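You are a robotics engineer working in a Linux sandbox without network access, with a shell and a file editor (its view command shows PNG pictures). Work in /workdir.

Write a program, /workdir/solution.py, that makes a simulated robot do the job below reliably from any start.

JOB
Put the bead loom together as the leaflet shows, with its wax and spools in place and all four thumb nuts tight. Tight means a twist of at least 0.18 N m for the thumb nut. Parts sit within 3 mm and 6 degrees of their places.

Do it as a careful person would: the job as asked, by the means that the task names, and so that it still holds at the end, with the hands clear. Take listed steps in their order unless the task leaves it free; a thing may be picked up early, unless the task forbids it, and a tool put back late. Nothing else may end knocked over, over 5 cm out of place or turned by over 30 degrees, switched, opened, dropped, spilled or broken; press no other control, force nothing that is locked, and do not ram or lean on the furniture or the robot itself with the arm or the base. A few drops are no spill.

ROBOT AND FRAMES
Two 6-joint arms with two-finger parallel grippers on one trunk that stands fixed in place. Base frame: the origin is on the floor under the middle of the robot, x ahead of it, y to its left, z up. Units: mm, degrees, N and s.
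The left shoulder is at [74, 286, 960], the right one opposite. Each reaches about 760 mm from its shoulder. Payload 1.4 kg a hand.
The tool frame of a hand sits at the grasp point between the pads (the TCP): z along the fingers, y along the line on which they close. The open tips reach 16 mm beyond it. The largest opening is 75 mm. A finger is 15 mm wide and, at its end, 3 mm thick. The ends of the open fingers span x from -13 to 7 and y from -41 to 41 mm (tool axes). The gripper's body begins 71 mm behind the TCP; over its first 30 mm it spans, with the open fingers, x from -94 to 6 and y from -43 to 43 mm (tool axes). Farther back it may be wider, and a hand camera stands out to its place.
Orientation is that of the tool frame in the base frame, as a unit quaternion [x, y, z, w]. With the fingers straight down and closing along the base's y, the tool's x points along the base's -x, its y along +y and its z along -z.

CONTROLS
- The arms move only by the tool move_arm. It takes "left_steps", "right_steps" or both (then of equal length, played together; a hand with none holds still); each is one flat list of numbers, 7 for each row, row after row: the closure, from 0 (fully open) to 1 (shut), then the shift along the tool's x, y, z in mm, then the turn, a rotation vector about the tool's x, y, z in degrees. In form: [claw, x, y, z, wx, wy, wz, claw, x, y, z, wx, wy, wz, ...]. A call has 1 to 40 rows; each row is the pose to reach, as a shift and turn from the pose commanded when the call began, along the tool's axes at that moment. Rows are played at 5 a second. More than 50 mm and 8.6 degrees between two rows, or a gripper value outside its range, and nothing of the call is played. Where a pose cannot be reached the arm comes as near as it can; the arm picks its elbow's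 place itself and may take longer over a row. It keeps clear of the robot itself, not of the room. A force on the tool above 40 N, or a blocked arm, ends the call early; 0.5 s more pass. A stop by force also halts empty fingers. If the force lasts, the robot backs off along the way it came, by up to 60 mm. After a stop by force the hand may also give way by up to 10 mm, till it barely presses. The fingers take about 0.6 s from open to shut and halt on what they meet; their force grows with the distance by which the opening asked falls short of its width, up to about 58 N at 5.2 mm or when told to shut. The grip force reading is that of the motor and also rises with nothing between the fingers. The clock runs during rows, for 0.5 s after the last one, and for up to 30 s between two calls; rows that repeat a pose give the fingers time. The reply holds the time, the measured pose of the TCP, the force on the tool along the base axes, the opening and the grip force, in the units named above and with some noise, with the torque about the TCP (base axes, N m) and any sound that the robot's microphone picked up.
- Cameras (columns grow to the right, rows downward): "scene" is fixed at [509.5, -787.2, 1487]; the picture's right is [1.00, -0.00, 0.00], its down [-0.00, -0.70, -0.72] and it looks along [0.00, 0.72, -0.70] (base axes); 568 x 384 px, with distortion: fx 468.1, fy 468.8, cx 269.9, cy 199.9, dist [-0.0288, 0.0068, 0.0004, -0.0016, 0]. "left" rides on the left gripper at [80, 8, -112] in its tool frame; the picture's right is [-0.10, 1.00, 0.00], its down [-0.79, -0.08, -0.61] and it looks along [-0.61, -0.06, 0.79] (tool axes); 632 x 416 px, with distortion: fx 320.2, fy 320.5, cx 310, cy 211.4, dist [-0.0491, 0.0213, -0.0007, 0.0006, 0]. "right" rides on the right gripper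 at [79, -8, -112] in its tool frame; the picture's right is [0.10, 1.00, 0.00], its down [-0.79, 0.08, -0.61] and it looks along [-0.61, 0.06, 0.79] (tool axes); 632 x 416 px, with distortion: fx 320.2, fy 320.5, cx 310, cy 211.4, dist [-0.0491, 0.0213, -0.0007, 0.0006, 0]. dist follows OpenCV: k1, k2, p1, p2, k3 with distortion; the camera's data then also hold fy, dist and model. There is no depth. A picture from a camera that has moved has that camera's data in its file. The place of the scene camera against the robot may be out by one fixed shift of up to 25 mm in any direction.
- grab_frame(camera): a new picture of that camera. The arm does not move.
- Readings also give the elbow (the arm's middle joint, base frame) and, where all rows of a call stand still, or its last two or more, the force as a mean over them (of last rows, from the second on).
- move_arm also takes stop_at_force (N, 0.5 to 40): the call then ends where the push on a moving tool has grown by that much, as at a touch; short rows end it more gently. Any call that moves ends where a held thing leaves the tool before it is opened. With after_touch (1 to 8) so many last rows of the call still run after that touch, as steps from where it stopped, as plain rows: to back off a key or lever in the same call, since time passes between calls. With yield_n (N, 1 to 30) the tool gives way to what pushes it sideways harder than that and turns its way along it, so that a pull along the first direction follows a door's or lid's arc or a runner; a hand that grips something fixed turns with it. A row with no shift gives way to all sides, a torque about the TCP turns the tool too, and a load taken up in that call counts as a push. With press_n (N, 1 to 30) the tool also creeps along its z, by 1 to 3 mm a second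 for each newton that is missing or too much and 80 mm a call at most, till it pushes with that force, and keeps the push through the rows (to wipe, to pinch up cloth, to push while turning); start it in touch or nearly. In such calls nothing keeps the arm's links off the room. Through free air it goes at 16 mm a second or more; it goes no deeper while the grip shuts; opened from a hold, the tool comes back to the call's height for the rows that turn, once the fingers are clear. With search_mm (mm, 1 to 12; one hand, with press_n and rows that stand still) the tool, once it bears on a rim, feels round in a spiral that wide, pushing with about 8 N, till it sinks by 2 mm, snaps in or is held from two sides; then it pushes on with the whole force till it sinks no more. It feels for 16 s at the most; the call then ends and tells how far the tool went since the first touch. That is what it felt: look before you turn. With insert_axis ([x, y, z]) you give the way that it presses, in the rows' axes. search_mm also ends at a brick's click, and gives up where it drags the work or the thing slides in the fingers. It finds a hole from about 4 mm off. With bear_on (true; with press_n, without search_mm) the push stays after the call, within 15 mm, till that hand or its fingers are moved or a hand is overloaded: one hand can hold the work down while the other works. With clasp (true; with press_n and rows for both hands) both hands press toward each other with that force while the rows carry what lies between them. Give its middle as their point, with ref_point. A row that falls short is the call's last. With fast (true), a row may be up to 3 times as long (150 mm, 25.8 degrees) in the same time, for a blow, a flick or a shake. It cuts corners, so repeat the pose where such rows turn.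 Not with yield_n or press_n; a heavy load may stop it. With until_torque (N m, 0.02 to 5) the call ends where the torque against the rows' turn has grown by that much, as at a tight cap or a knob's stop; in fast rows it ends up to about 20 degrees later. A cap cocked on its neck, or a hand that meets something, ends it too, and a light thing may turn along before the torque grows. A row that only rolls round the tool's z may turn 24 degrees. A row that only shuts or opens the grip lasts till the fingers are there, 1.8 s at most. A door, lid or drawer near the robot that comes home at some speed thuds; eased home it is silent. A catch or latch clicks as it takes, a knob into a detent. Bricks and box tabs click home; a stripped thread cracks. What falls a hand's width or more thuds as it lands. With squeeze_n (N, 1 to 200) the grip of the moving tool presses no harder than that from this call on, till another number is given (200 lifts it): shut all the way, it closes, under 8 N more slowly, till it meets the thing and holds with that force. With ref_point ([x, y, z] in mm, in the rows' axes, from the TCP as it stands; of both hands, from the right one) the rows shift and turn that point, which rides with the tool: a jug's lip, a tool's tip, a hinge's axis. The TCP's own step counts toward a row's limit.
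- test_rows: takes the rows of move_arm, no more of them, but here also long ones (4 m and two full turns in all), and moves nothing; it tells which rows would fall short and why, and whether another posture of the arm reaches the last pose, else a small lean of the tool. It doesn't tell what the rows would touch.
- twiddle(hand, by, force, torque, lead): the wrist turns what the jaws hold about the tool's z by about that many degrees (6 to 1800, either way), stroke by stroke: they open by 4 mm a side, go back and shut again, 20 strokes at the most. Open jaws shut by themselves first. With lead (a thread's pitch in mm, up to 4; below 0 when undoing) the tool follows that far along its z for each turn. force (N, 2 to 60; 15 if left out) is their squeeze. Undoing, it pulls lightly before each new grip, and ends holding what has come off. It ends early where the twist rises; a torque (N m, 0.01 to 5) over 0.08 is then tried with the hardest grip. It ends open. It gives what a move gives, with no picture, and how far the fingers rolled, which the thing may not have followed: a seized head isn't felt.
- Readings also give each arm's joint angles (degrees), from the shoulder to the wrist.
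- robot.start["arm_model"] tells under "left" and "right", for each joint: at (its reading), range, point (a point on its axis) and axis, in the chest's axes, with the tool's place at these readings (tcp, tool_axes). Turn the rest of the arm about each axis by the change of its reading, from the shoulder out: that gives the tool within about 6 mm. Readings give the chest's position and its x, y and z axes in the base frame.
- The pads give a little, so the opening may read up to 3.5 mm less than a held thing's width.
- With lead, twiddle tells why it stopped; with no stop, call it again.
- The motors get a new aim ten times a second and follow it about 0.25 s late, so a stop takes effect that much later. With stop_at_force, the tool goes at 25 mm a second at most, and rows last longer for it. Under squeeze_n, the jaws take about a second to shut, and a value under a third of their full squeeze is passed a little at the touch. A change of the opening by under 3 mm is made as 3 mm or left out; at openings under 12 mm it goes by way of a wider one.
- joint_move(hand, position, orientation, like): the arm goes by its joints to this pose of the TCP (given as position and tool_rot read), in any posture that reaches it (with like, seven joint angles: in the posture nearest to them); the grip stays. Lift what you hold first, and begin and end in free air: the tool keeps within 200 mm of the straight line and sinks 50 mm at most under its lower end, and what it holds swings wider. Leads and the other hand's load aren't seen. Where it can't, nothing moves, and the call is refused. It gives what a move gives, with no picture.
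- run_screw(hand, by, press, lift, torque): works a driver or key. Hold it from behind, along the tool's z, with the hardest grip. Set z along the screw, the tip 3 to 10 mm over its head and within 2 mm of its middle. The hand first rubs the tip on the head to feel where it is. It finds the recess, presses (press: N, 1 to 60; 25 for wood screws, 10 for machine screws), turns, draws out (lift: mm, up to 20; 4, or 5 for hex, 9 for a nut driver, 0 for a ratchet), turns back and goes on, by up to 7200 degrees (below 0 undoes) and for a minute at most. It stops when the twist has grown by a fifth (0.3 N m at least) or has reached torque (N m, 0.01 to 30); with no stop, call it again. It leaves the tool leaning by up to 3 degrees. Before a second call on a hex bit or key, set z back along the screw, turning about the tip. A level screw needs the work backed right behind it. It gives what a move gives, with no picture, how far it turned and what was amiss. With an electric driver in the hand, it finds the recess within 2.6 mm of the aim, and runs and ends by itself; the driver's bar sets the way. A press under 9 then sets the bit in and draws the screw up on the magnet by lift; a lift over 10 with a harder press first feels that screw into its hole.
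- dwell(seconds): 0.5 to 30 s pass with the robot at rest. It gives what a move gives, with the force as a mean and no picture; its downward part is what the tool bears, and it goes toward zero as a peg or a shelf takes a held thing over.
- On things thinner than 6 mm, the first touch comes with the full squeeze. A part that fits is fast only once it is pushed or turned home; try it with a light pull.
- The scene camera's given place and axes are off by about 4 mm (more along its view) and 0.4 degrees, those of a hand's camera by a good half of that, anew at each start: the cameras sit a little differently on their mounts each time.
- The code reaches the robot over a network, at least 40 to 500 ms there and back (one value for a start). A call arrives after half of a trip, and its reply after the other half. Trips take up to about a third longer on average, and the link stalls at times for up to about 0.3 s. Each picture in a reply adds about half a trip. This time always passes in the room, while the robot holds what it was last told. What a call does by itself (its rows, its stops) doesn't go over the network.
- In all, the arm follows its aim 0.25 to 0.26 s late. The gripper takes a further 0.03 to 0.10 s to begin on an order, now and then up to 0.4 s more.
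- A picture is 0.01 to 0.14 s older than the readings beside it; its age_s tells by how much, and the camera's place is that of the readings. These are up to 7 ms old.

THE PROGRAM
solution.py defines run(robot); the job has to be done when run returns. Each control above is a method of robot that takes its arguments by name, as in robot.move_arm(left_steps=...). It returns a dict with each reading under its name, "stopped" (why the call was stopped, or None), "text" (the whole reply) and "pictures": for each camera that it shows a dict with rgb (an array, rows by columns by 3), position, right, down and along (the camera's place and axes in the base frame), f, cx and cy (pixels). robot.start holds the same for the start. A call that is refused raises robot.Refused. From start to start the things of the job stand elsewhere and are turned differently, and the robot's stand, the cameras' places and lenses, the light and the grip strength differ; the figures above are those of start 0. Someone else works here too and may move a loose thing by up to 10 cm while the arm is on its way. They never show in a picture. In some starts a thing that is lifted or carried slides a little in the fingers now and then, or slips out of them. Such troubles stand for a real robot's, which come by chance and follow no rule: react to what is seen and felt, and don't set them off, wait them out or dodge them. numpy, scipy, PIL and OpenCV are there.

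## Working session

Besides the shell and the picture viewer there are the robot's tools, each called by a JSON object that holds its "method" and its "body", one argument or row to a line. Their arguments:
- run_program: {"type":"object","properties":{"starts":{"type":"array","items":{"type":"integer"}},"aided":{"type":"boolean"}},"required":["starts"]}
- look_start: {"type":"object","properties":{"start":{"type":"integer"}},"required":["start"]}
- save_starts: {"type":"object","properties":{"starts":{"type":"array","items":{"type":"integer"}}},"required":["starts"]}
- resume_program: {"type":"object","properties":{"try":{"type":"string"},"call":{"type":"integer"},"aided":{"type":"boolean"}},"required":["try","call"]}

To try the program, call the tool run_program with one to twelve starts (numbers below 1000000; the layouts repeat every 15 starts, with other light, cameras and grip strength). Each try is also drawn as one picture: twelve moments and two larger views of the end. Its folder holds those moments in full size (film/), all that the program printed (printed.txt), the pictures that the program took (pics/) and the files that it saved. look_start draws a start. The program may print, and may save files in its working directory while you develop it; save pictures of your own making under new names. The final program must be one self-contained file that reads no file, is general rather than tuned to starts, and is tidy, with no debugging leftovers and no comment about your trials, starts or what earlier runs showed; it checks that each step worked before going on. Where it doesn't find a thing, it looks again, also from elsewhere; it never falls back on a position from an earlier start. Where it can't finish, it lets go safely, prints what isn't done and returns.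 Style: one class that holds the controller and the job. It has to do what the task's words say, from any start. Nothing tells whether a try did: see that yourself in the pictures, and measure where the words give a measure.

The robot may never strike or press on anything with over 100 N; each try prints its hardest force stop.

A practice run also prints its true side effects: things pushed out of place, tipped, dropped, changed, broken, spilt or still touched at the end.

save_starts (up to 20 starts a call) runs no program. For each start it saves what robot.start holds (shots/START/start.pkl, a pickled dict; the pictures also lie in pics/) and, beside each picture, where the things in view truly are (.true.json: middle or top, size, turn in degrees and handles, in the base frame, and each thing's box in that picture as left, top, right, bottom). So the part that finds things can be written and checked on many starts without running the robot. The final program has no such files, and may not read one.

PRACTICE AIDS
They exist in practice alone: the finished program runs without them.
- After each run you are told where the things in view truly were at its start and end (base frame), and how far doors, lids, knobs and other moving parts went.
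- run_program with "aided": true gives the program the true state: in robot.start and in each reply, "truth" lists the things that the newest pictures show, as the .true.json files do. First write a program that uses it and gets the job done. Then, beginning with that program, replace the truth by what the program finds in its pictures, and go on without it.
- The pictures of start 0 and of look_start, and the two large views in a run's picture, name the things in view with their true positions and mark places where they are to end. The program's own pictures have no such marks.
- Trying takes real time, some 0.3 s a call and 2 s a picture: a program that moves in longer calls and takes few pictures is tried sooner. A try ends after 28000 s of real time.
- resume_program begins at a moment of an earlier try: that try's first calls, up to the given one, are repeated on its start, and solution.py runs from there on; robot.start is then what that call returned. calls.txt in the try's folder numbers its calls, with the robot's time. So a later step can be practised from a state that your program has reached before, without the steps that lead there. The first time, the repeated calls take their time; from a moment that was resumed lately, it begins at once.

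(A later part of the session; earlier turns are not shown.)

View /workdir/v/a.png

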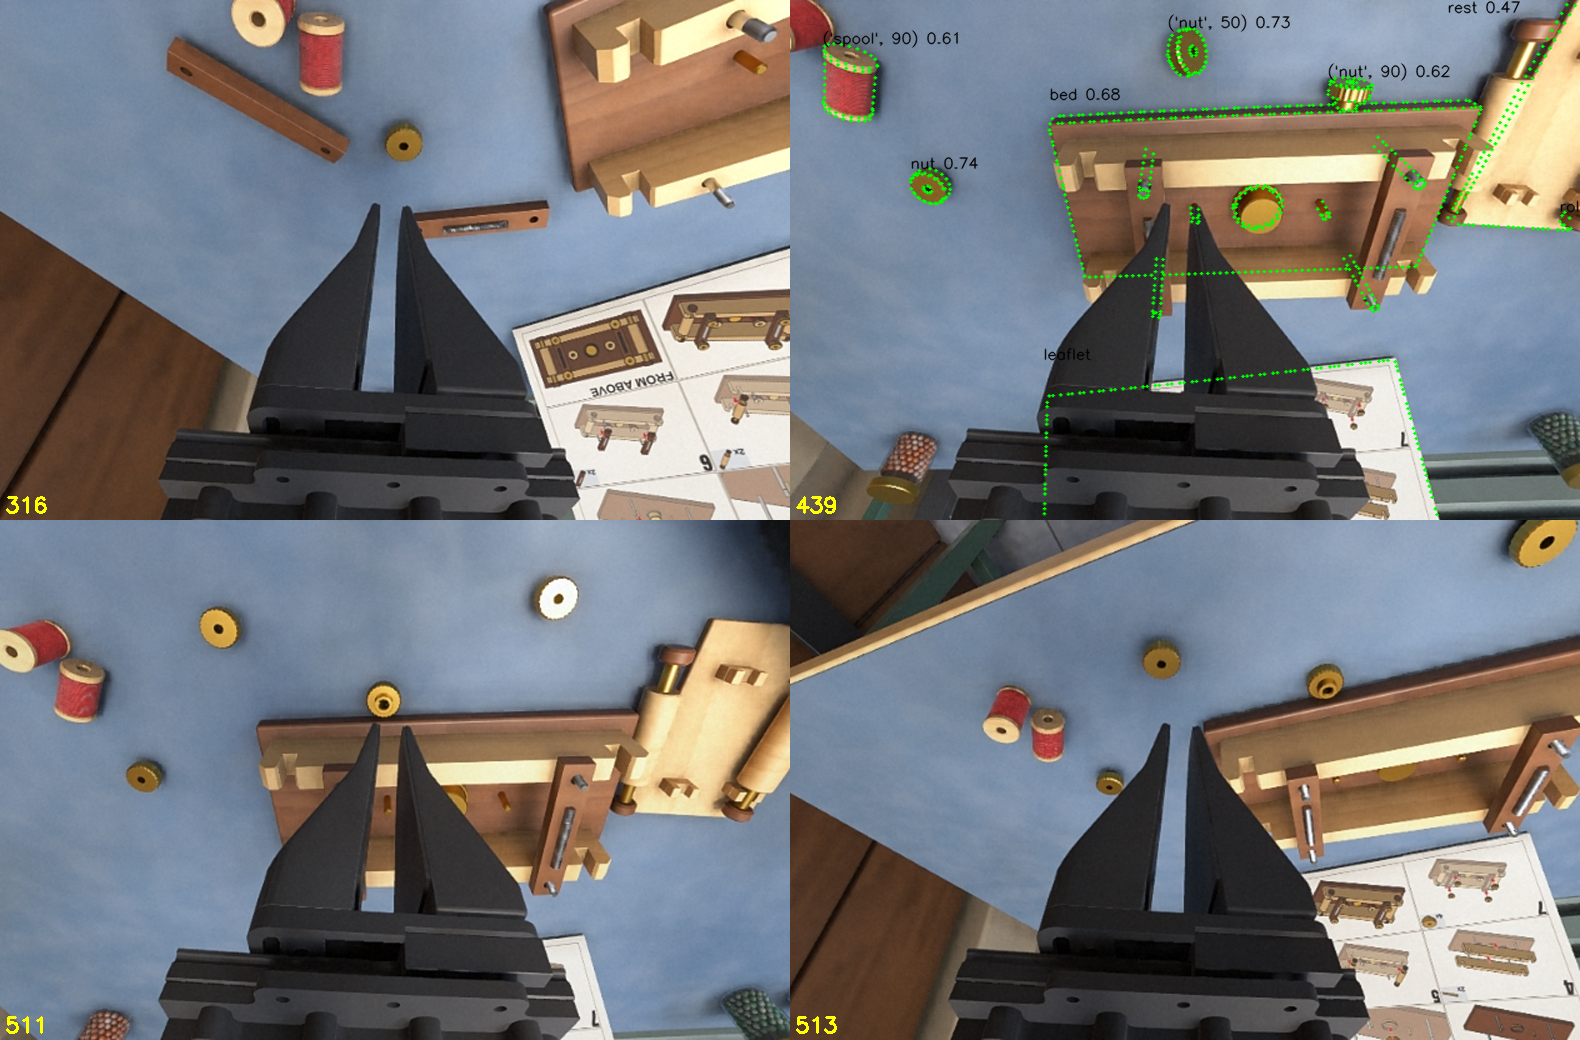

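```bash
cd /workdir && wc -l src/*.py && cat src/60_motion.py | sed -n 1,420p
```

```text
   208 src/10_geometry.py
   314 src/20_shapes.py
   175 src/30_matching.py
   370 src/40_filter.py
   452 src/50_planning.py
    59 src/55_dropped.py
   553 src/60_motion.py
  2131 total


# ---------------------------------------------------------------------------------------- robot

STEPS = ("wax", "spool", "side", "roller", "comb", "nut")
ON_TABLE = [kind for kind in COUNTS if kind != "roller"]
SQUEEZE = dict(wax=18.0, spool=22.0, side=50.0, roller=35.0, comb=40.0, nut=30.0)
NUT_SQUEEZE, SEATED_TORQUE, TIGHT_TORQUE, LAST_STROKE = 46.0, 0.24, 0.26, 56.0
# A dying shake of the joints, which leaves each in the middle of its friction.
SHAKE = np.outer([1, -0.8, 0.6, -0.45, 0.3, -0.15, 0], [0.5, 0.5, -0.6, 1, 1, 1])
# Where to try next when a part doesn't find its way in: along the pads and across them.
WANDER = ((0, 0), (0, 0), (-2.5, 0), (2.5, 0), (0, 2), (0, -2), (-5, 0), (5, 0))


class Setback(Exception):
    """A step didn't go as planned; it may be tried again."""


class Deadlock(Exception):
    """Trying again is of no use."""


class LoomBuilder:
    """Holds the controller and the job."""

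    def __init__(self, robot):
        self.robot, self.reply = robot, robot.start
        self.world = new_world(robot.start)
        self.aims = dict(self.world.read)
        self.openings = dict.fromkeys(HANDS, FULL_OPENING)
        self.searches = dict.fromkeys(COUNTS, 0)
        self.errand = (None, None)

    # ------------------------------------------------------------------------------------ moving

    def play(self, hand, aims, openings=None, **options):
        """Moves through poses as the arm reads them; tells whether it came through without a stop."""
        aims = np.array(aims).reshape(-1, 4, 4)
        openings = np.broadcast_to(self.openings[hand] if openings is None else openings, len(aims))
        while len(aims):
            rows = np.c_[1 - openings / FULL_OPENING, untwist(inverse(self.aims[hand]) @ aims)][:40]
            count = np.argmax(np.append(np.linalg.norm(rows[:, 4:], axis=1) > 165, True))
            self.reply = self.robot.move_arm(**{hand + "_steps": rows[:count].ravel().tolist()}, **options)
            note_readings(self.world, self.reply)
            self.aims[hand], self.openings[hand] = aims[count - 1], openings[count - 1]
            if self.reply["stopped"] or "out of reach" in self.reply["text"]:
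                self.aims[hand] = self.world.read[hand]
                return False
            aims, openings = aims[count:], openings[count:]
        return True

    def grip(self, hand, opening, **options):
        self.play(hand, [self.aims[hand]] * 2, opening, **options)

    def grips(self, hand, part):
        """Tells whether the fingers stand as far apart as when they hold the part."""
        return abs(self.world.opening[hand] + 1 - hold_on(part.model)[0]) < 4.5

    def held(self, hand):
        return next((part for part in self.world.parts if part.known and part.parent == hand), None)

    def travel(self, hand, goal, opening=None, past=()):
        """Takes the tool through free air to a true pose, past what stands about and any further solids."""
        world, load, self.errand = self.world, self.held(hand), (hand, goal)
        opening = self.openings[hand] if opening is None else opening
        points = hand_points(max(opening, world.opening[hand]))
        if load:
            points = np.vstack([points, carry(inverse(where(world, hand)) @ where(world, load), part_points(load.model))])
        corners = route(world, hand, height_maps(world, extra=past), points, self.aims[hand], reading_for(world, hand, goal))
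        if corners is None:
            raise Setback("there is no clear way for the hand")
        legs = [joint_path(world.arms[hand], leg, 26.0 if load else 42.0, 8.0) for leg in zip(corners, corners[1:])]
        if not self.play(hand, np.concatenate([np.concatenate([leg, leg[-1:]]) for leg in legs])[:-1], opening):
            raise Setback("the arm was stopped on its way")

    def slide(self, hand, goal, step=12.0, shake=0.0):
        """Takes the tool straight to a true pose, and shakes it there if asked."""
        arm, self.errand = self.world.arms[hand], (hand, goal)
        aims = blend(self.aims[hand], reading_for(self.world, hand, goal), step)
        if shake:
            aims = np.concatenate([aims, forward(arm, joints_for(arm, aims[-1])[0] + shake * SHAKE)[0]])
        if not self.play(hand, aims):
            raise Setback("the arm was stopped")

    def settle(self, hand, goal):
        """Brings the tool to rest at a true pose in free air; what it then lacks is made up for from here on."""
        for _ in range(3):
            self.slide(hand, goal, shake=1.0)
            miss = untwist(inverse(self.aims[hand]) @ self.world.read[hand])
            if np.linalg.norm(miss[:3]) > 4 and self.reply[hand + "_contact_force"][2] > 5:
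                raise Setback("the hand bears on something")
            self.aims[hand] = self.aims[hand] @ twist(0.7 * miss)
            if np.linalg.norm(miss[:3]) < 3.5 and np.linalg.norm(miss[3:]) < 1.2:
                return

    def reach(self, hand, goal, leeway=1.5):
        """Takes the tool straight down to a true pose among the parts; where friction holds it off, it comes down anew."""
        self.slide(hand, goal, 8.0)
        for allowed in (leeway, 2.8, 3.5):
            miss = goal[:3, 3] - where(self.world, hand)[:3, 3]
            if np.linalg.norm(miss) > allowed:
                self.play(hand, shift(np.clip(0.85 * miss, -6, 6) + np.outer([6, 6, 0], Z)) @ self.aims[hand])

    def above(self, hand, goal, height):
        """The pose that far over the goal, or as far as the arm can."""
        raised = shift(np.linspace(0, height, 12)[:, None] * Z) @ goal
        slack = slack_at(self.world, hand, raised)
        fine = (slack > 1.5) & (np.minimum.accumulate(slack) > min(slack[0], 0) - 4)
        return raised[np.flatnonzero(fine).max(initial=0)]

    def stance(self, hand, swivel, radius, height, lean):
        """A pose in free air, swivelled outwards from straight ahead as far as walls allow; it leans more if the wrist needs that."""
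        world, yaws = self.world, (swivel - np.arange(0, 60, 5.0)) * (1 if hand == "left" else -1)
        tools = standing(*world.arms[hand].base[:2], yaws, height)[:, None] @ shift(radius * X) @ pointing(0, lean + np.arange(0, 30, 2.0))
        tools = tools[:, np.argmax(slack_at(world, hand, tools[0]) > 3)]
        return tools[np.argmax(room(height_maps(world), tools, hand_points(FULL_OPENING)))]

    def park(self, hand, past=()):
        goal = self.stance(hand, 45, 250, 1000, 0)
        if np.linalg.norm(goal[:3, 3] - where(self.world, hand)[:3, 3]) > 40:
            self.travel(hand, goal, past=past)

    def make_way_for(self, hand):
        self.park(other_hand(hand))

    # ------------------------------------------------------------------------------------ seeing

    def look(self, camera, kinds=(), picture=None):
        """Takes a picture, follows the known parts in it and looks for missed ones and those of the given kinds."""
        world = self.world
        view = prepare(world, picture or self.robot.grab_frame(camera=camera)["pictures"][camera], camera)
        if camera in world.unmounted and not self.held(camera) and fit_fingers(world, view, camera):
            world.unmounted.remove(camera)
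        follow_parts(world, view)
        kinds = {*kinds, *(part.kind for part in world.parts if part.known and part.parent is None and part.fit and part.misses)}
        kinds = [kind for kind in kinds if camera != "scene" or not SHAPES[kind].round]
        discover(world, view, kinds)
        for part in world.parts:
            if part.kind in kinds and part.kind in STEPS and part.misses and not part.known:
                recheck(world, view, part)
        map_table(world, view)
        return view

    def glance(self, hand, swivel, radius, height, kinds):
        self.make_way_for(hand)
        self.travel(hand, self.stance(hand, swivel, radius, height, -4), SHUT)
        self.look(hand, kinds)

    def look_over(self, kinds):
        """Looks at the whole table, with the arms out of the way."""
        for hand in HANDS:
            self.park(hand)
        self.look("scene", kinds)

    def survey(self):
        """Looks for the parts from over the table."""
        world = self.world
        for hand, swivels in (("left", (-45, -15, 20)), ("right", (-40, 0, 35))):
            for swivel in swivels:
                with suppress(Setback):
                    self.glance(hand, swivel, 290, 975, ON_TABLE)
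        self.look_over(ON_TABLE)
        for kind in ("bed", "rest"):
            self.search(kind, lambda: getattr(world, kind).known)
        with suppress(Setback):
            self.search("nut", lambda: all(part.known for part in world.parts if part.kind == "nut"))
        for roller, slot in zip([part for part in world.parts if part.kind == "roller"], REST_SLOTS):
            set_part(world, roller, world.rest, slot, [3, 0.7, 0.5, 0, 0.3, 0.5])

    def look_at(self, hand, point, roll, kinds, distance=310.0, lean=-12.0):
        """Looks at a point, which shows beside the fingers in the picture; the hand leans more if the arm needs that."""
        world, arm = self.world, self.world.arms[hand]
        aim = world.mounts[hand][:3, 3] + distance * unit(np.array([-0.35, 0.0, 1.0]))
        yaw = np.degrees(np.arctan2(*(point - arm.base)[1::-1]))
        tools = shift(point) @ pointing(yaw, np.arange(lean, 46, 2.0), roll) @ shift(-aim)
        tools = tools[(slack_at(world, hand, tools) > 6) & (room(height_maps(world), tools, hand_points(SHUT)) == len(MARGINS))]
        if not len(tools):
            raise Setback("the hand can't get there to look")
        self.make_way_for(hand)
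        self.travel(hand, tools[0], SHUT)
        self.look(hand, kinds)

    def search(self, kind, found):
        """Looks for a kind of part from one place after another, first where one was lost."""
        if found():
            return
        world, roll = self.world, (0, 50, -50)[self.searches[kind] % 3]
        lost = [where(world, part)[:2, 3] for part in world.parts if part.kind == kind and not part.known and part.misses]
        spots = [np.array([x, y]) for x in (300.0, 470.0, 640.0) for y in (-90, 90, -270, 270, -450, 450, -630, 630)]
        spots = [spot for spot in spots if np.count_nonzero(np.abs(GROUND[world.bare][:, :2] - spot).max(axis=1) < 90) > 12]
        if lost:
            spots = lost + sorted(spots, key=lambda spot: np.linalg.norm(spot - lost[0]))
        for number, spot in enumerate(spots):
            empty = [hand for hand in HANDS if not self.held(hand)]
            for hand in sorted(empty, key=lambda hand: np.linalg.norm(world.arms[hand].base[:2] - spot))[:2 if number < 5 else 1]:
                with suppress(Setback):
                    self.look_at(hand, np.append(spot, TABLE), roll, [kind])
                if found():
                    return
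        self.searches[kind] += 1
        self.look_over([kind])
        if not found():
            for part in world.parts:
                part.dropped |= part.kind == kind and not part.known
            raise (Setback if self.searches[kind] < 3 else Deadlock)(f"a {kind} can't be found")

    def confirm_bed(self):
        """Tells whether the last picture showed the bed where it should be; if not, finds it anew."""
        bed = self.world.bed
        if not bed.fit or bed.fit.count < 80 or bed.fit.support > 0.36:
            return True
        lose(self.world, bed)
        self.look_over(["bed"])
        self.search("bed", lambda: bed.known)
        return False

    def watch_load(self, move):
        """Makes sure that the part is still in the hand, and measures how it sits there."""
        if not self.grips(move.hand, move.part):
            let_fall(self.world, move.part)
            raise Setback(f"the {move.part.kind} isn't in the hand")
        self.look(move.hand)

    # --------------------------------------------------------------------------- taking and placing

    def approach(self, move):
        """Brings the fingers down to the part, looking twice on the way; returns the pose that they were to take."""
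        world, hand, part = self.world, move.hand, move.part
        planned, clear = where(world, part) @ move.take, max(part.model.body[3], 14.0)
        self.make_way_for(hand)
        self.travel(hand, self.above(hand, planned, clear + 45), move.opening)
        for height in (clear + 8, None):
            loosen(world, part, on_table(2.0, 0.1 if part.model.round else 1.5))
            self.look(hand, [part.kind] if part.parent is None else [])
            if part.misses:
                lose(world, part)
                raise Setback(f"the {part.kind} isn't where it was")
            goal = where(world, part) @ move.take
            change = untwist(inverse(planned) @ goal)
            if np.linalg.norm(change[:3]) > 15 or np.linalg.norm(change[3:]) > 8:
                raise Setback(f"the {part.kind} stands elsewhere")
            if height:
                self.settle(hand, self.above(hand, goal, height))
        self.reach(hand, goal)
        return goal

    def drag(self, move):
        """Draws the part along the table and looks where it has got to."""
        world, hand, part = self.world, move.hand, move.part
        self.approach(move)
        lose(world, part, move.place)
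        self.slide(hand, move.place @ move.take, 7.0)
        self.slide(hand, self.above(hand, move.place @ move.take, 50))
        self.search(part.kind, lambda: part.known)

    def seize(self, move, goal):
        """Shuts the fingers, which were to be at the goal, on the part."""
        world, hand, part = self.world, move.hand, move.part
        miss = untwist(inverse(where(world, hand)) @ goal) * [1, 0, 1, 0, 1, 0]
        self.grip(hand, 0.0, squeeze_n=SQUEEZE[part.kind])
        askew = abs(move.take[0, 1]) if part.kind == "comb" else 0.0
        set_part(world, part, hand, twist(miss) @ inverse(move.grip), [1.0 + 10 * askew, 0.5, 1.0, 1.5, 1.0, 1.0])
        part.dropped = False

    def take(self, move):
        """Grips the part and lifts it clear."""
        self.seize(move, self.approach(move))
        self.lift(move.hand, move.part)
        self.watch_load(move)

    def lift(self, hand, part):
        """Raises a gripped part; one that reaches under the arms' platform is first drawn out sideways."""
        tool = where(self.world, hand)
        covered = PLATFORM_TOP[:, 0].max() + 12 - carry(where(self.world, part), part.model.corners)[:, 0].min()
        if covered > 0:
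            across = tool[:3, 1] * [1, 1, 0] / tool[0, 1] if abs(tool[0, 1]) > 0.6 else X
            self.slide(hand, shift(18 * Z) @ tool, 6.0)
            tool = shift(covered * across) @ tool
            self.slide(hand, shift(18 * Z) @ tool, 8.0)
        self.slide(hand, self.above(hand, tool, max(part.model.body[3], 14.0) + 30), 10.0)

    def tool_for(self, move, height=0.0):
        """The tool's pose that holds the part, as it now sits in the hand, this far over its place."""
        world = self.world
        tools = alike_tools(move.part.model, inverse(where(world, move.hand)) @ where(world, move.part))
        tool = tools[np.argmax(np.einsum("nij,ij->n", tools[:, :3, :3], move.put[:3, :3]))]
        return shift(height * Z) @ where(world, move.parent) @ move.place @ tool

    def departure(self, move):
        return departure(move.part.model, where(self.world, move.part), where(self.world, move.parent) @ move.place)

    def check_hold(self, move):
        """Makes sure that the hand can still set the part in its place, however it has slid in the fingers."""
        world, tool = self.world, self.tool_for(move)
        slid = untwist(inverse(where(world, move.parent) @ move.place @ move.put) @ tool)
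        if np.abs(slid).max() > 5 and np.isinf(effort(world, move.hand, height_maps(world), tool, hand_points(move.width + 7), 20)):
            raise Setback(f"the {move.part.kind} has slid too far in the fingers")

    def bring(self, move):
        """Carries the part over its place and lowers it all the way; where it stands on a rim, tries again a little aside."""
        entry = ENTRY[move.part.kind] if move.parent else 0.0
        closing = unit((move.place @ move.put)[:3, 1] * [1, 1, 0])
        for along, across in WANDER:
            aim = changed(move, place=shift(along * np.cross(closing, Z) + across * closing) @ move.place)
            if self.hover(aim, entry):
                if self.lower(aim, entry) or move.parent is None:
                    return
                self.slide(move.hand, self.above(move.hand, where(self.world, move.hand), entry + 20 - self.departure(aim)[1]), 6.0)
        raise Setback(f"the {move.part.kind} doesn't go into its place")

    def hover(self, move, entry):
        """Brings the part to rest just over its way in; tells whether the bed stood where it was believed to."""
        world, hand = self.world, move.hand
        self.check_hold(move)
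        high = self.above(hand, self.tool_for(move), entry + 28)
        if np.linalg.norm((high - where(world, hand))[:2, 3]) > 15:
            self.travel(hand, high)
        loosen(world, world.bed, on_table(1.0, 0.3))
        self.watch_load(move)
        if not self.confirm_bed() or np.linalg.norm((self.tool_for(move) - high)[:2, 3]) > 25:
            return False
        for _ in range(3):
            self.check_hold(move)
            self.settle(hand, self.above(hand, self.tool_for(move), entry + 12))
            self.watch_load(move)
            if self.departure(move)[0] < 2.5:
                break
        return True

    def lower(self, move, entry):
        """Lets the part down under a light push, steering and shaking it in; tells whether it came home."""
        world, trim, lowest, stalls = self.world, np.zeros(3), np.inf, 0
        while True:
            miss = (where(world, move.part) - where(world, move.parent) @ move.place)[:3, 3]
            height, aside, entered = miss[2], miss * [1, 1, 0], miss[2] < entry - 3
            lowest, stalls = (height, 0) if height < lowest - 1.5 else (lowest, stalls + 1)
            if height < 1.2 or (stalls > 1 and height < np.clip(entry / 2, 3, 4)):
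                return True
            if stalls > (7 if entered else 2):
                return False
            if not entered or (stalls and np.linalg.norm(aside) > 1.5):
                trim = np.clip(trim - 0.7 * aside, -6, 6)
            level = max(height - (15 if entered else 7.5 + stalls / 2), -4.5 - stalls)
            self.slide(move.hand, shift(trim) @ self.tool_for(move, level), 3.5, 0.8 + stalls / 8 if stalls else 0.0)
            if stalls % 2:
                loosen(world, world.bed, on_table(0.5, 0.2))
                self.watch_load(move)

    def release(self, move):
        """Lets go, backs off and checks that the part sits where it should."""
        world, hand, part = self.world, move.hand, move.part
        self.grip(hand, move.width + 9)
        hand_over(world, part, move.parent)
        loosen(world, part, [1, 1, 1, 2, 2, 1])
        loosen(world, world.bed, on_table(1.0, 0.5))
        self.slide(hand, self.above(hand, where(world, hand), max(part.model.body[3], 14.0) + 25), 12.0)
        if part.model.fall:
            let_fall(world, part)
        self.look(hand)
        if move.parent is None:
            return
        for roll in (0, 60, -60):
            sideways, upwards, angle = self.departure(move)
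            if part.seen and sideways < 6 and upwards < 3 and angle < 6:
                return fit_in(world, part, move.place)
            loosen(world, part, [1.5, 1.5, 1.5, 3, 3, 2])
            with suppress(Setback):
                self.look_at(hand, where(world, part)[:3, 3], roll, [])
        hand_over(world, part, None)
        raise Setback(f"the {part.kind} doesn't sit in its place")

    def set_aside(self, hand):
        """Puts what the hand holds on a free spot of the table."""
        move = plan_set_down(self.world, hand, self.held(hand))
        if not np.isfinite(move.cost):
            raise Setback(f"there is no free spot for the {self.held(hand).kind}")
        self.bring(move)
        self.release(move)

    def pass_on(self, giver):
        """Holds a fallen part out in the air, and takes it by its top with the other hand."""
        def solids():
            return [carry(where(world, giver), hull) for hull in hand_hulls(world.opening[giver])]

        world, part, taker = self.world, self.held(giver), other_hand(giver)
        move = plan_pass(world, giver, part)
        if not np.isfinite(move.cost):
            raise Setback(f"the {part.kind} can't be passed on")
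        self.travel(giver, move.place @ inverse(where(world, part)) @ where(world, giver))
        self.watch_load(changed(move, hand=giver))
        self.travel(taker, where(world, part) @ move.take @ shift(-RUN_UP * Z), move.opening,
                    solids() + [carry(where(world, part), part.model.corners)])
        for back in (65, 32, 0):
            self.look(taker)
            if not part.seen:
                raise Setback(f"the {part.kind} can't be seen in the other hand")
            goal = where(world, part) @ move.take @ shift(-back * Z)
            (self.settle if back else self.reach)(taker, goal)
        part.model = SHAPES[part.kind]
        self.seize(move, goal)
        self.grip(giver, min(world.opening[giver] + 24, FULL_OPENING))
        self.slide(giver, where(world, giver) @ shift(-RUN_UP / 2 * Z))
        self.slide(taker, goal @ shift(-RUN_UP * Z))
        self.watch_load(move)
        self.park(taker, solids())
        self.park(giver)

    def carry_out(self, move):
        """Drags or carries a part as planned; one that has fallen is set down the right way up, or nearer to that."""
        part = move.part
        if not np.isfinite(move.cost):
            lose(self.world, part)
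            raise Setback(f"a {part.kind} can't be reached")
        if move.grip is None:
            return self.drag(move)
        self.take(move)
        if not part.model.fall:
            self.bring(move)
            return self.release(move)
        if not SHAPES[part.kind].round:
```

```bash
cd /workdir && sed -n 420,560p src/60_motion.py; cat src/55_dropped.py
```

```text
        if not SHAPES[part.kind].round:
            self.pass_on(move.hand)
        self.set_aside(part.parent)

    def recover(self):
        """After a setback: raises the hands and empties them."""
        world = self.world
        for hand in HANDS:
            load = self.held(hand)
            if load and not self.grips(hand, load):
                let_fall(world, load)
            if not self.held(hand) and self.openings[hand] == 0:
                self.grip(hand, min(world.opening[hand] + 12, FULL_OPENING))
            tool = where(world, hand)
            if tool[2, 3] < TABLE + 150:
                self.settle(hand, self.above(hand, tool, TABLE + 160 - tool[2, 3]))
            if self.held(hand):
                self.set_aside(hand)

    # ---------------------------------------------------------------------------------- thumb nuts

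    def stroke(self, hand, nut, tools, squeeze, last):
        """Grips a nut, turns it along the tool poses and swings the open fingers back.

        A running stroke ends where the twist rises; a last stroke goes on while the fingers slip.
        Tells whether the nut resisted.
        """
        world = self.world
        loosen(world, world.bed, on_table(0.7, 0.4))
        loosen(world, nut, [0, 0, 0.3, 0, 0, 0])
        self.look(hand)
        tools = shift(-1.5 * Z) @ where(world, nut) @ (tools[:int(LAST_STROKE / STROKE_STEP) + 1] if last else tools)
        self.reach(hand, tools[0], 2.8)
        self.grip(hand, 0.0, squeeze_n=squeeze)
        rows, resisted = reading_for(world, hand, shift(-Z) @ tools[:0:-2 if last else -4][::-1]), False
        if self.grips(hand, nut):
            through = self.play(hand, rows) if last else self.play(hand, rows, until_torque=SEATED_TORQUE, fast=True)
            resisted = through and self.reply[hand + "_wrist_torque"][2] > TIGHT_TORQUE if last else not through
        done = np.argmax(np.einsum("nij,ij->n", tools[:, :3, :3], where(world, hand)[:3, :3]))
        resisted = resisted and self.grips(hand, nut)
        nut.turned += done * STROKE_STEP * self.grips(hand, nut)
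        nut.base[2, 3] = seats("nut")[0][2, 3] - min(nut.turned / 360 * NUT_PITCH, NUT_TRAVEL)
        back = reading_for(world, hand, shift(6 * Z) @ tools[:done + 1:6][::-1])
        if not self.play(hand, [self.aims[hand], *back], NUT_OPENING, fast=True):
            raise Setback("the hand was stopped at a nut")
        return resisted

    def tighten(self, nut):
        """Runs a nut down its stud and draws it tight; both the count of its turns and the twist have to show that."""
        world, full = self.world, 360 * NUT_TRAVEL / NUT_PITCH
        seat = standing(*nut.base[:2, 3], 0, seats("nut")[0][2, 3] - NUT_TRAVEL)
        plan = strokes_for(world, height_maps(world, [nut]), where(world, world.bed) @ seat)
        hand, span, resisted = plan.hand, (len(plan.tools) - 1) * STROKE_STEP, 0
        if span < 36:
            raise Setback("a nut can't be reached for turning")
        self.make_way_for(hand)
        self.travel(hand, self.above(hand, where(world, nut) @ plan.tools[0], 30), NUT_OPENING)
        self.look(hand)
        if not self.confirm_bed():
            raise Setback("the bed stands elsewhere")
        self.settle(hand, self.above(hand, where(world, nut) @ plan.tools[0], 14))
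        for number in range(10 + int(1.2 * max(full - nut.turned, 0) / span)):
            overdue = nut.turned > full + 200
            last = resisted > 0 or (overdue and number % 2 == 1)
            resisted = resisted + 1 if self.stroke(hand, nut, plan.tools, 200.0 if overdue else NUT_SQUEEZE, last) else 0
            if last and resisted and (nut.turned > full + 20 or resisted > 3):
                fit_in(world, nut, seat)
                return self.slide(hand, self.above(hand, where(world, hand), 30))
        raise Setback("a nut doesn't come tight")

    # ------------------------------------------------------------------------------------ the job

    def advance(self, kind):
        """Does the next thing for this step of the leaflet; tells whether there was any."""
        world = self.world
        parts = [part for part in world.parts if part.kind == kind]
        slack = [part for part in parts if part.parent is world.bed]
        sought = [part for part in parts if part.dropped and not part.known] or parts
        fallen = [part for part in parts if part.known and part.model.fall]
        if not world.bed.known:
            self.search("bed", lambda: world.bed.known)
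        elif slack:
            self.tighten(slack[0])
        elif sought and not any(part.known for part in sought):
            self.search(kind, lambda: any(part.known for part in sought))
        elif parts:
            self.carry_out(plan_pick(world, fallen[0]) if fallen else (kind == "side" and plan_clearing(world)) or plan_move(world, kind))
        else:
            return False
        return True

    def persist(self, action, patience):
        """Repeats an action till it has nothing more to do, or has gone wrong too often."""
        setbacks, troubled = 0, False
        while True:
            try:
                if troubled:
                    self.recover()
                troubled = False
                if not action():
                    return
            except (Setback, self.robot.Refused) as setback:
                setbacks, troubled = setbacks + 1, True
                print(f"Setback: {setback}.")
                self.world.mishaps.append(self.errand)
                if setbacks > patience:
                    raise

    def undone(self):
        """What is still missing from the loom."""
        world = self.world
        missing = [f"{len(free_seats(world, kind))} x {kind} not in place" for kind in STEPS if free_seats(world, kind)]
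        slack = sum(part.kind == "nut" for part in world.parts)
        return missing + [f"{slack} x nut not tight"] * (slack > 0)

    def build(self):
        for camera in ("scene", *HANDS):
            self.look(camera, ON_TABLE, self.robot.start["pictures"][camera])
        try:
            self.persist(self.survey, 3)
            for kind in STEPS:
                self.persist(lambda: self.advance(kind), 4 + 2 * COUNTS[kind])
        except (Setback, Deadlock, self.robot.Refused) as setback:
            print(f"Giving up: {setback}.")
        for action in (self.recover, lambda: self.park("left"), lambda: self.park("right")):
            try:
                action()
            except (Setback, self.robot.Refused) as setback:
                print(f"While withdrawing: {setback}.")
        print("Not done: " + "; ".join(self.undone()) + "." if self.undone() else "The loom is assembled.")


def run(robot):
    LoomBuilder(robot).build()


# -------------------------------------------------------------------------------- dropped parts

def without_known_edges(world, view):
    """The view with the edges of all known parts masked out."""
    back, mask = inverse(camera_pose(world, view.camera)), np.zeros(view.blocked.shape, np.uint8)
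    solids = [(part.model, back @ where(world, part)) for part in world.parts if part.known]
    for model, at in solids:
        columns, rows = np.round(visible_edges(view, model, at, solids, 1.5)[1]).astype(int).T
        mask[rows, columns] = 1
    return changed(view, edges={}, blocked=view.blocked | (cv2.dilate(mask, cv2.getStructuringElement(cv2.MORPH_ELLIPSE, (5, 5))) > 0))


def resting_poses(world, view, model):
    """Heading by heading, the poses in which a part would lie on the table or on other things, near pixels of its colour."""
    camera, heights, steps = camera_pose(world, view.camera), np.maximum(relief(world), TABLE), np.arange(-400, 400, 3.5)
    spots = np.stack(np.meshgrid(camera[0, 3] + steps, camera[1, 3] + steps, 0), axis=-1).reshape(-1, 3)
    seen, rows, columns = sightings(view, carry(inverse(camera) @ shift(np.outer(TABLE + np.arange(10, 90, 12), Z)), spots))
    spots = spots[(seen & (own_colour(view, model)[rows, columns] > 0.5)).any(axis=0) & (heights[cells(spots)] < TABLE + 95)]
    length = model.corners[:, 0].max()
    keel, slopes = np.linspace(9 - length, length - 9, 18), np.linspace(-0.6, 0.6, 25 if length > 30 else 3)
    for yaw in [0.0] if model.round else np.arange(0, 360 if len(same_as(model)) == 1 else 180, min(450 / length, 18)):
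        ground = heights[cells(spots[:, None] + keel[:, None] * turn(Z, yaw)[:3, 0])]
        levels = np.stack([(ground - slope * keel).max(axis=1) + 2 * abs(slope) for slope in slopes])
        pitch = -np.degrees(np.arctan(slopes[levels.argmin(axis=0)]))
        yield shift(spots + levels.min(axis=0)[:, None] * Z) @ turn(Z, yaw) @ turn(Y, pitch) @ model.resting


def telling_poses(world, view, novel, model):
    """The few resting poses at which the colours fit, and at which the part accounts best for edges that no known part does."""
    back, poses, scores, found = inverse(camera_pose(world, view.camera)), np.zeros((0, 4, 4)), np.zeros(0), []
    for batch in resting_poses(world, view, model):
        colours = colour_fit(view, model, back @ batch)
        batch = batch[(colours.own > 0.5) & (colours.seen > 0.5) & (colours.bare < 0.3)]
        tiles = np.round(batch[:, :2, 3] / 90) @ [1, 100]
        for some in (batch[tiles == tile] for tile in np.unique(tiles)):
            sample = back @ some[len(some) // 2]
            points, _, normals = visible_edges(view, model, sample, [(model, sample)], 3 + model.body[0] / 20)
            if len(points) > 15:
                poses, scores = np.vstack([poses, some]), np.append(scores, edge_fit(novel, back @ some, points, normals, 3))
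    while len(found) < 3 and scores.max(initial=0) > 0.35:
        found.append(poses[np.argmax(scores)])
        scores[np.linalg.norm((poses - found[-1])[:, :3] @ [20, 0, 0, 1], axis=1) < 15] = 0
    return found


def dropped_finds(world, view, kind):
    """Where and which way up the view shows such a part, among or on top of the known ones."""
    back, novel = inverse(camera_pose(world, view.camera)), without_known_edges(world, view)
    others = [(part.model, back @ where(world, part), False) for part in world.parts if part.known]
    for model in [SHAPES[kind], *FALLEN.get(kind, [])]:
        for place in telling_poses(world, view, novel, model):
            propped = not SHAPES[kind].round and (place @ inverse(model.resting))[2, 3] > TABLE + 1
            leeway = on_table(3.0, 6.0) + propped * np.array([0, 0, 6, 8, 4, 0])
            placed, rates = linearised(lambda state: inverse(camera_pose(world, view.camera, state)) @ place, world.mean)
            fit = match(novel, model, placed, rates @ world.cov @ rates.T + np.diag(leeway ** 2), others, "edges")
            if fit:
                yield Record(model=model, place=place, fit=fit, leeway=leeway, colours=colour_fit(view, model, fit.pose), novel=novel, others=others)
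```

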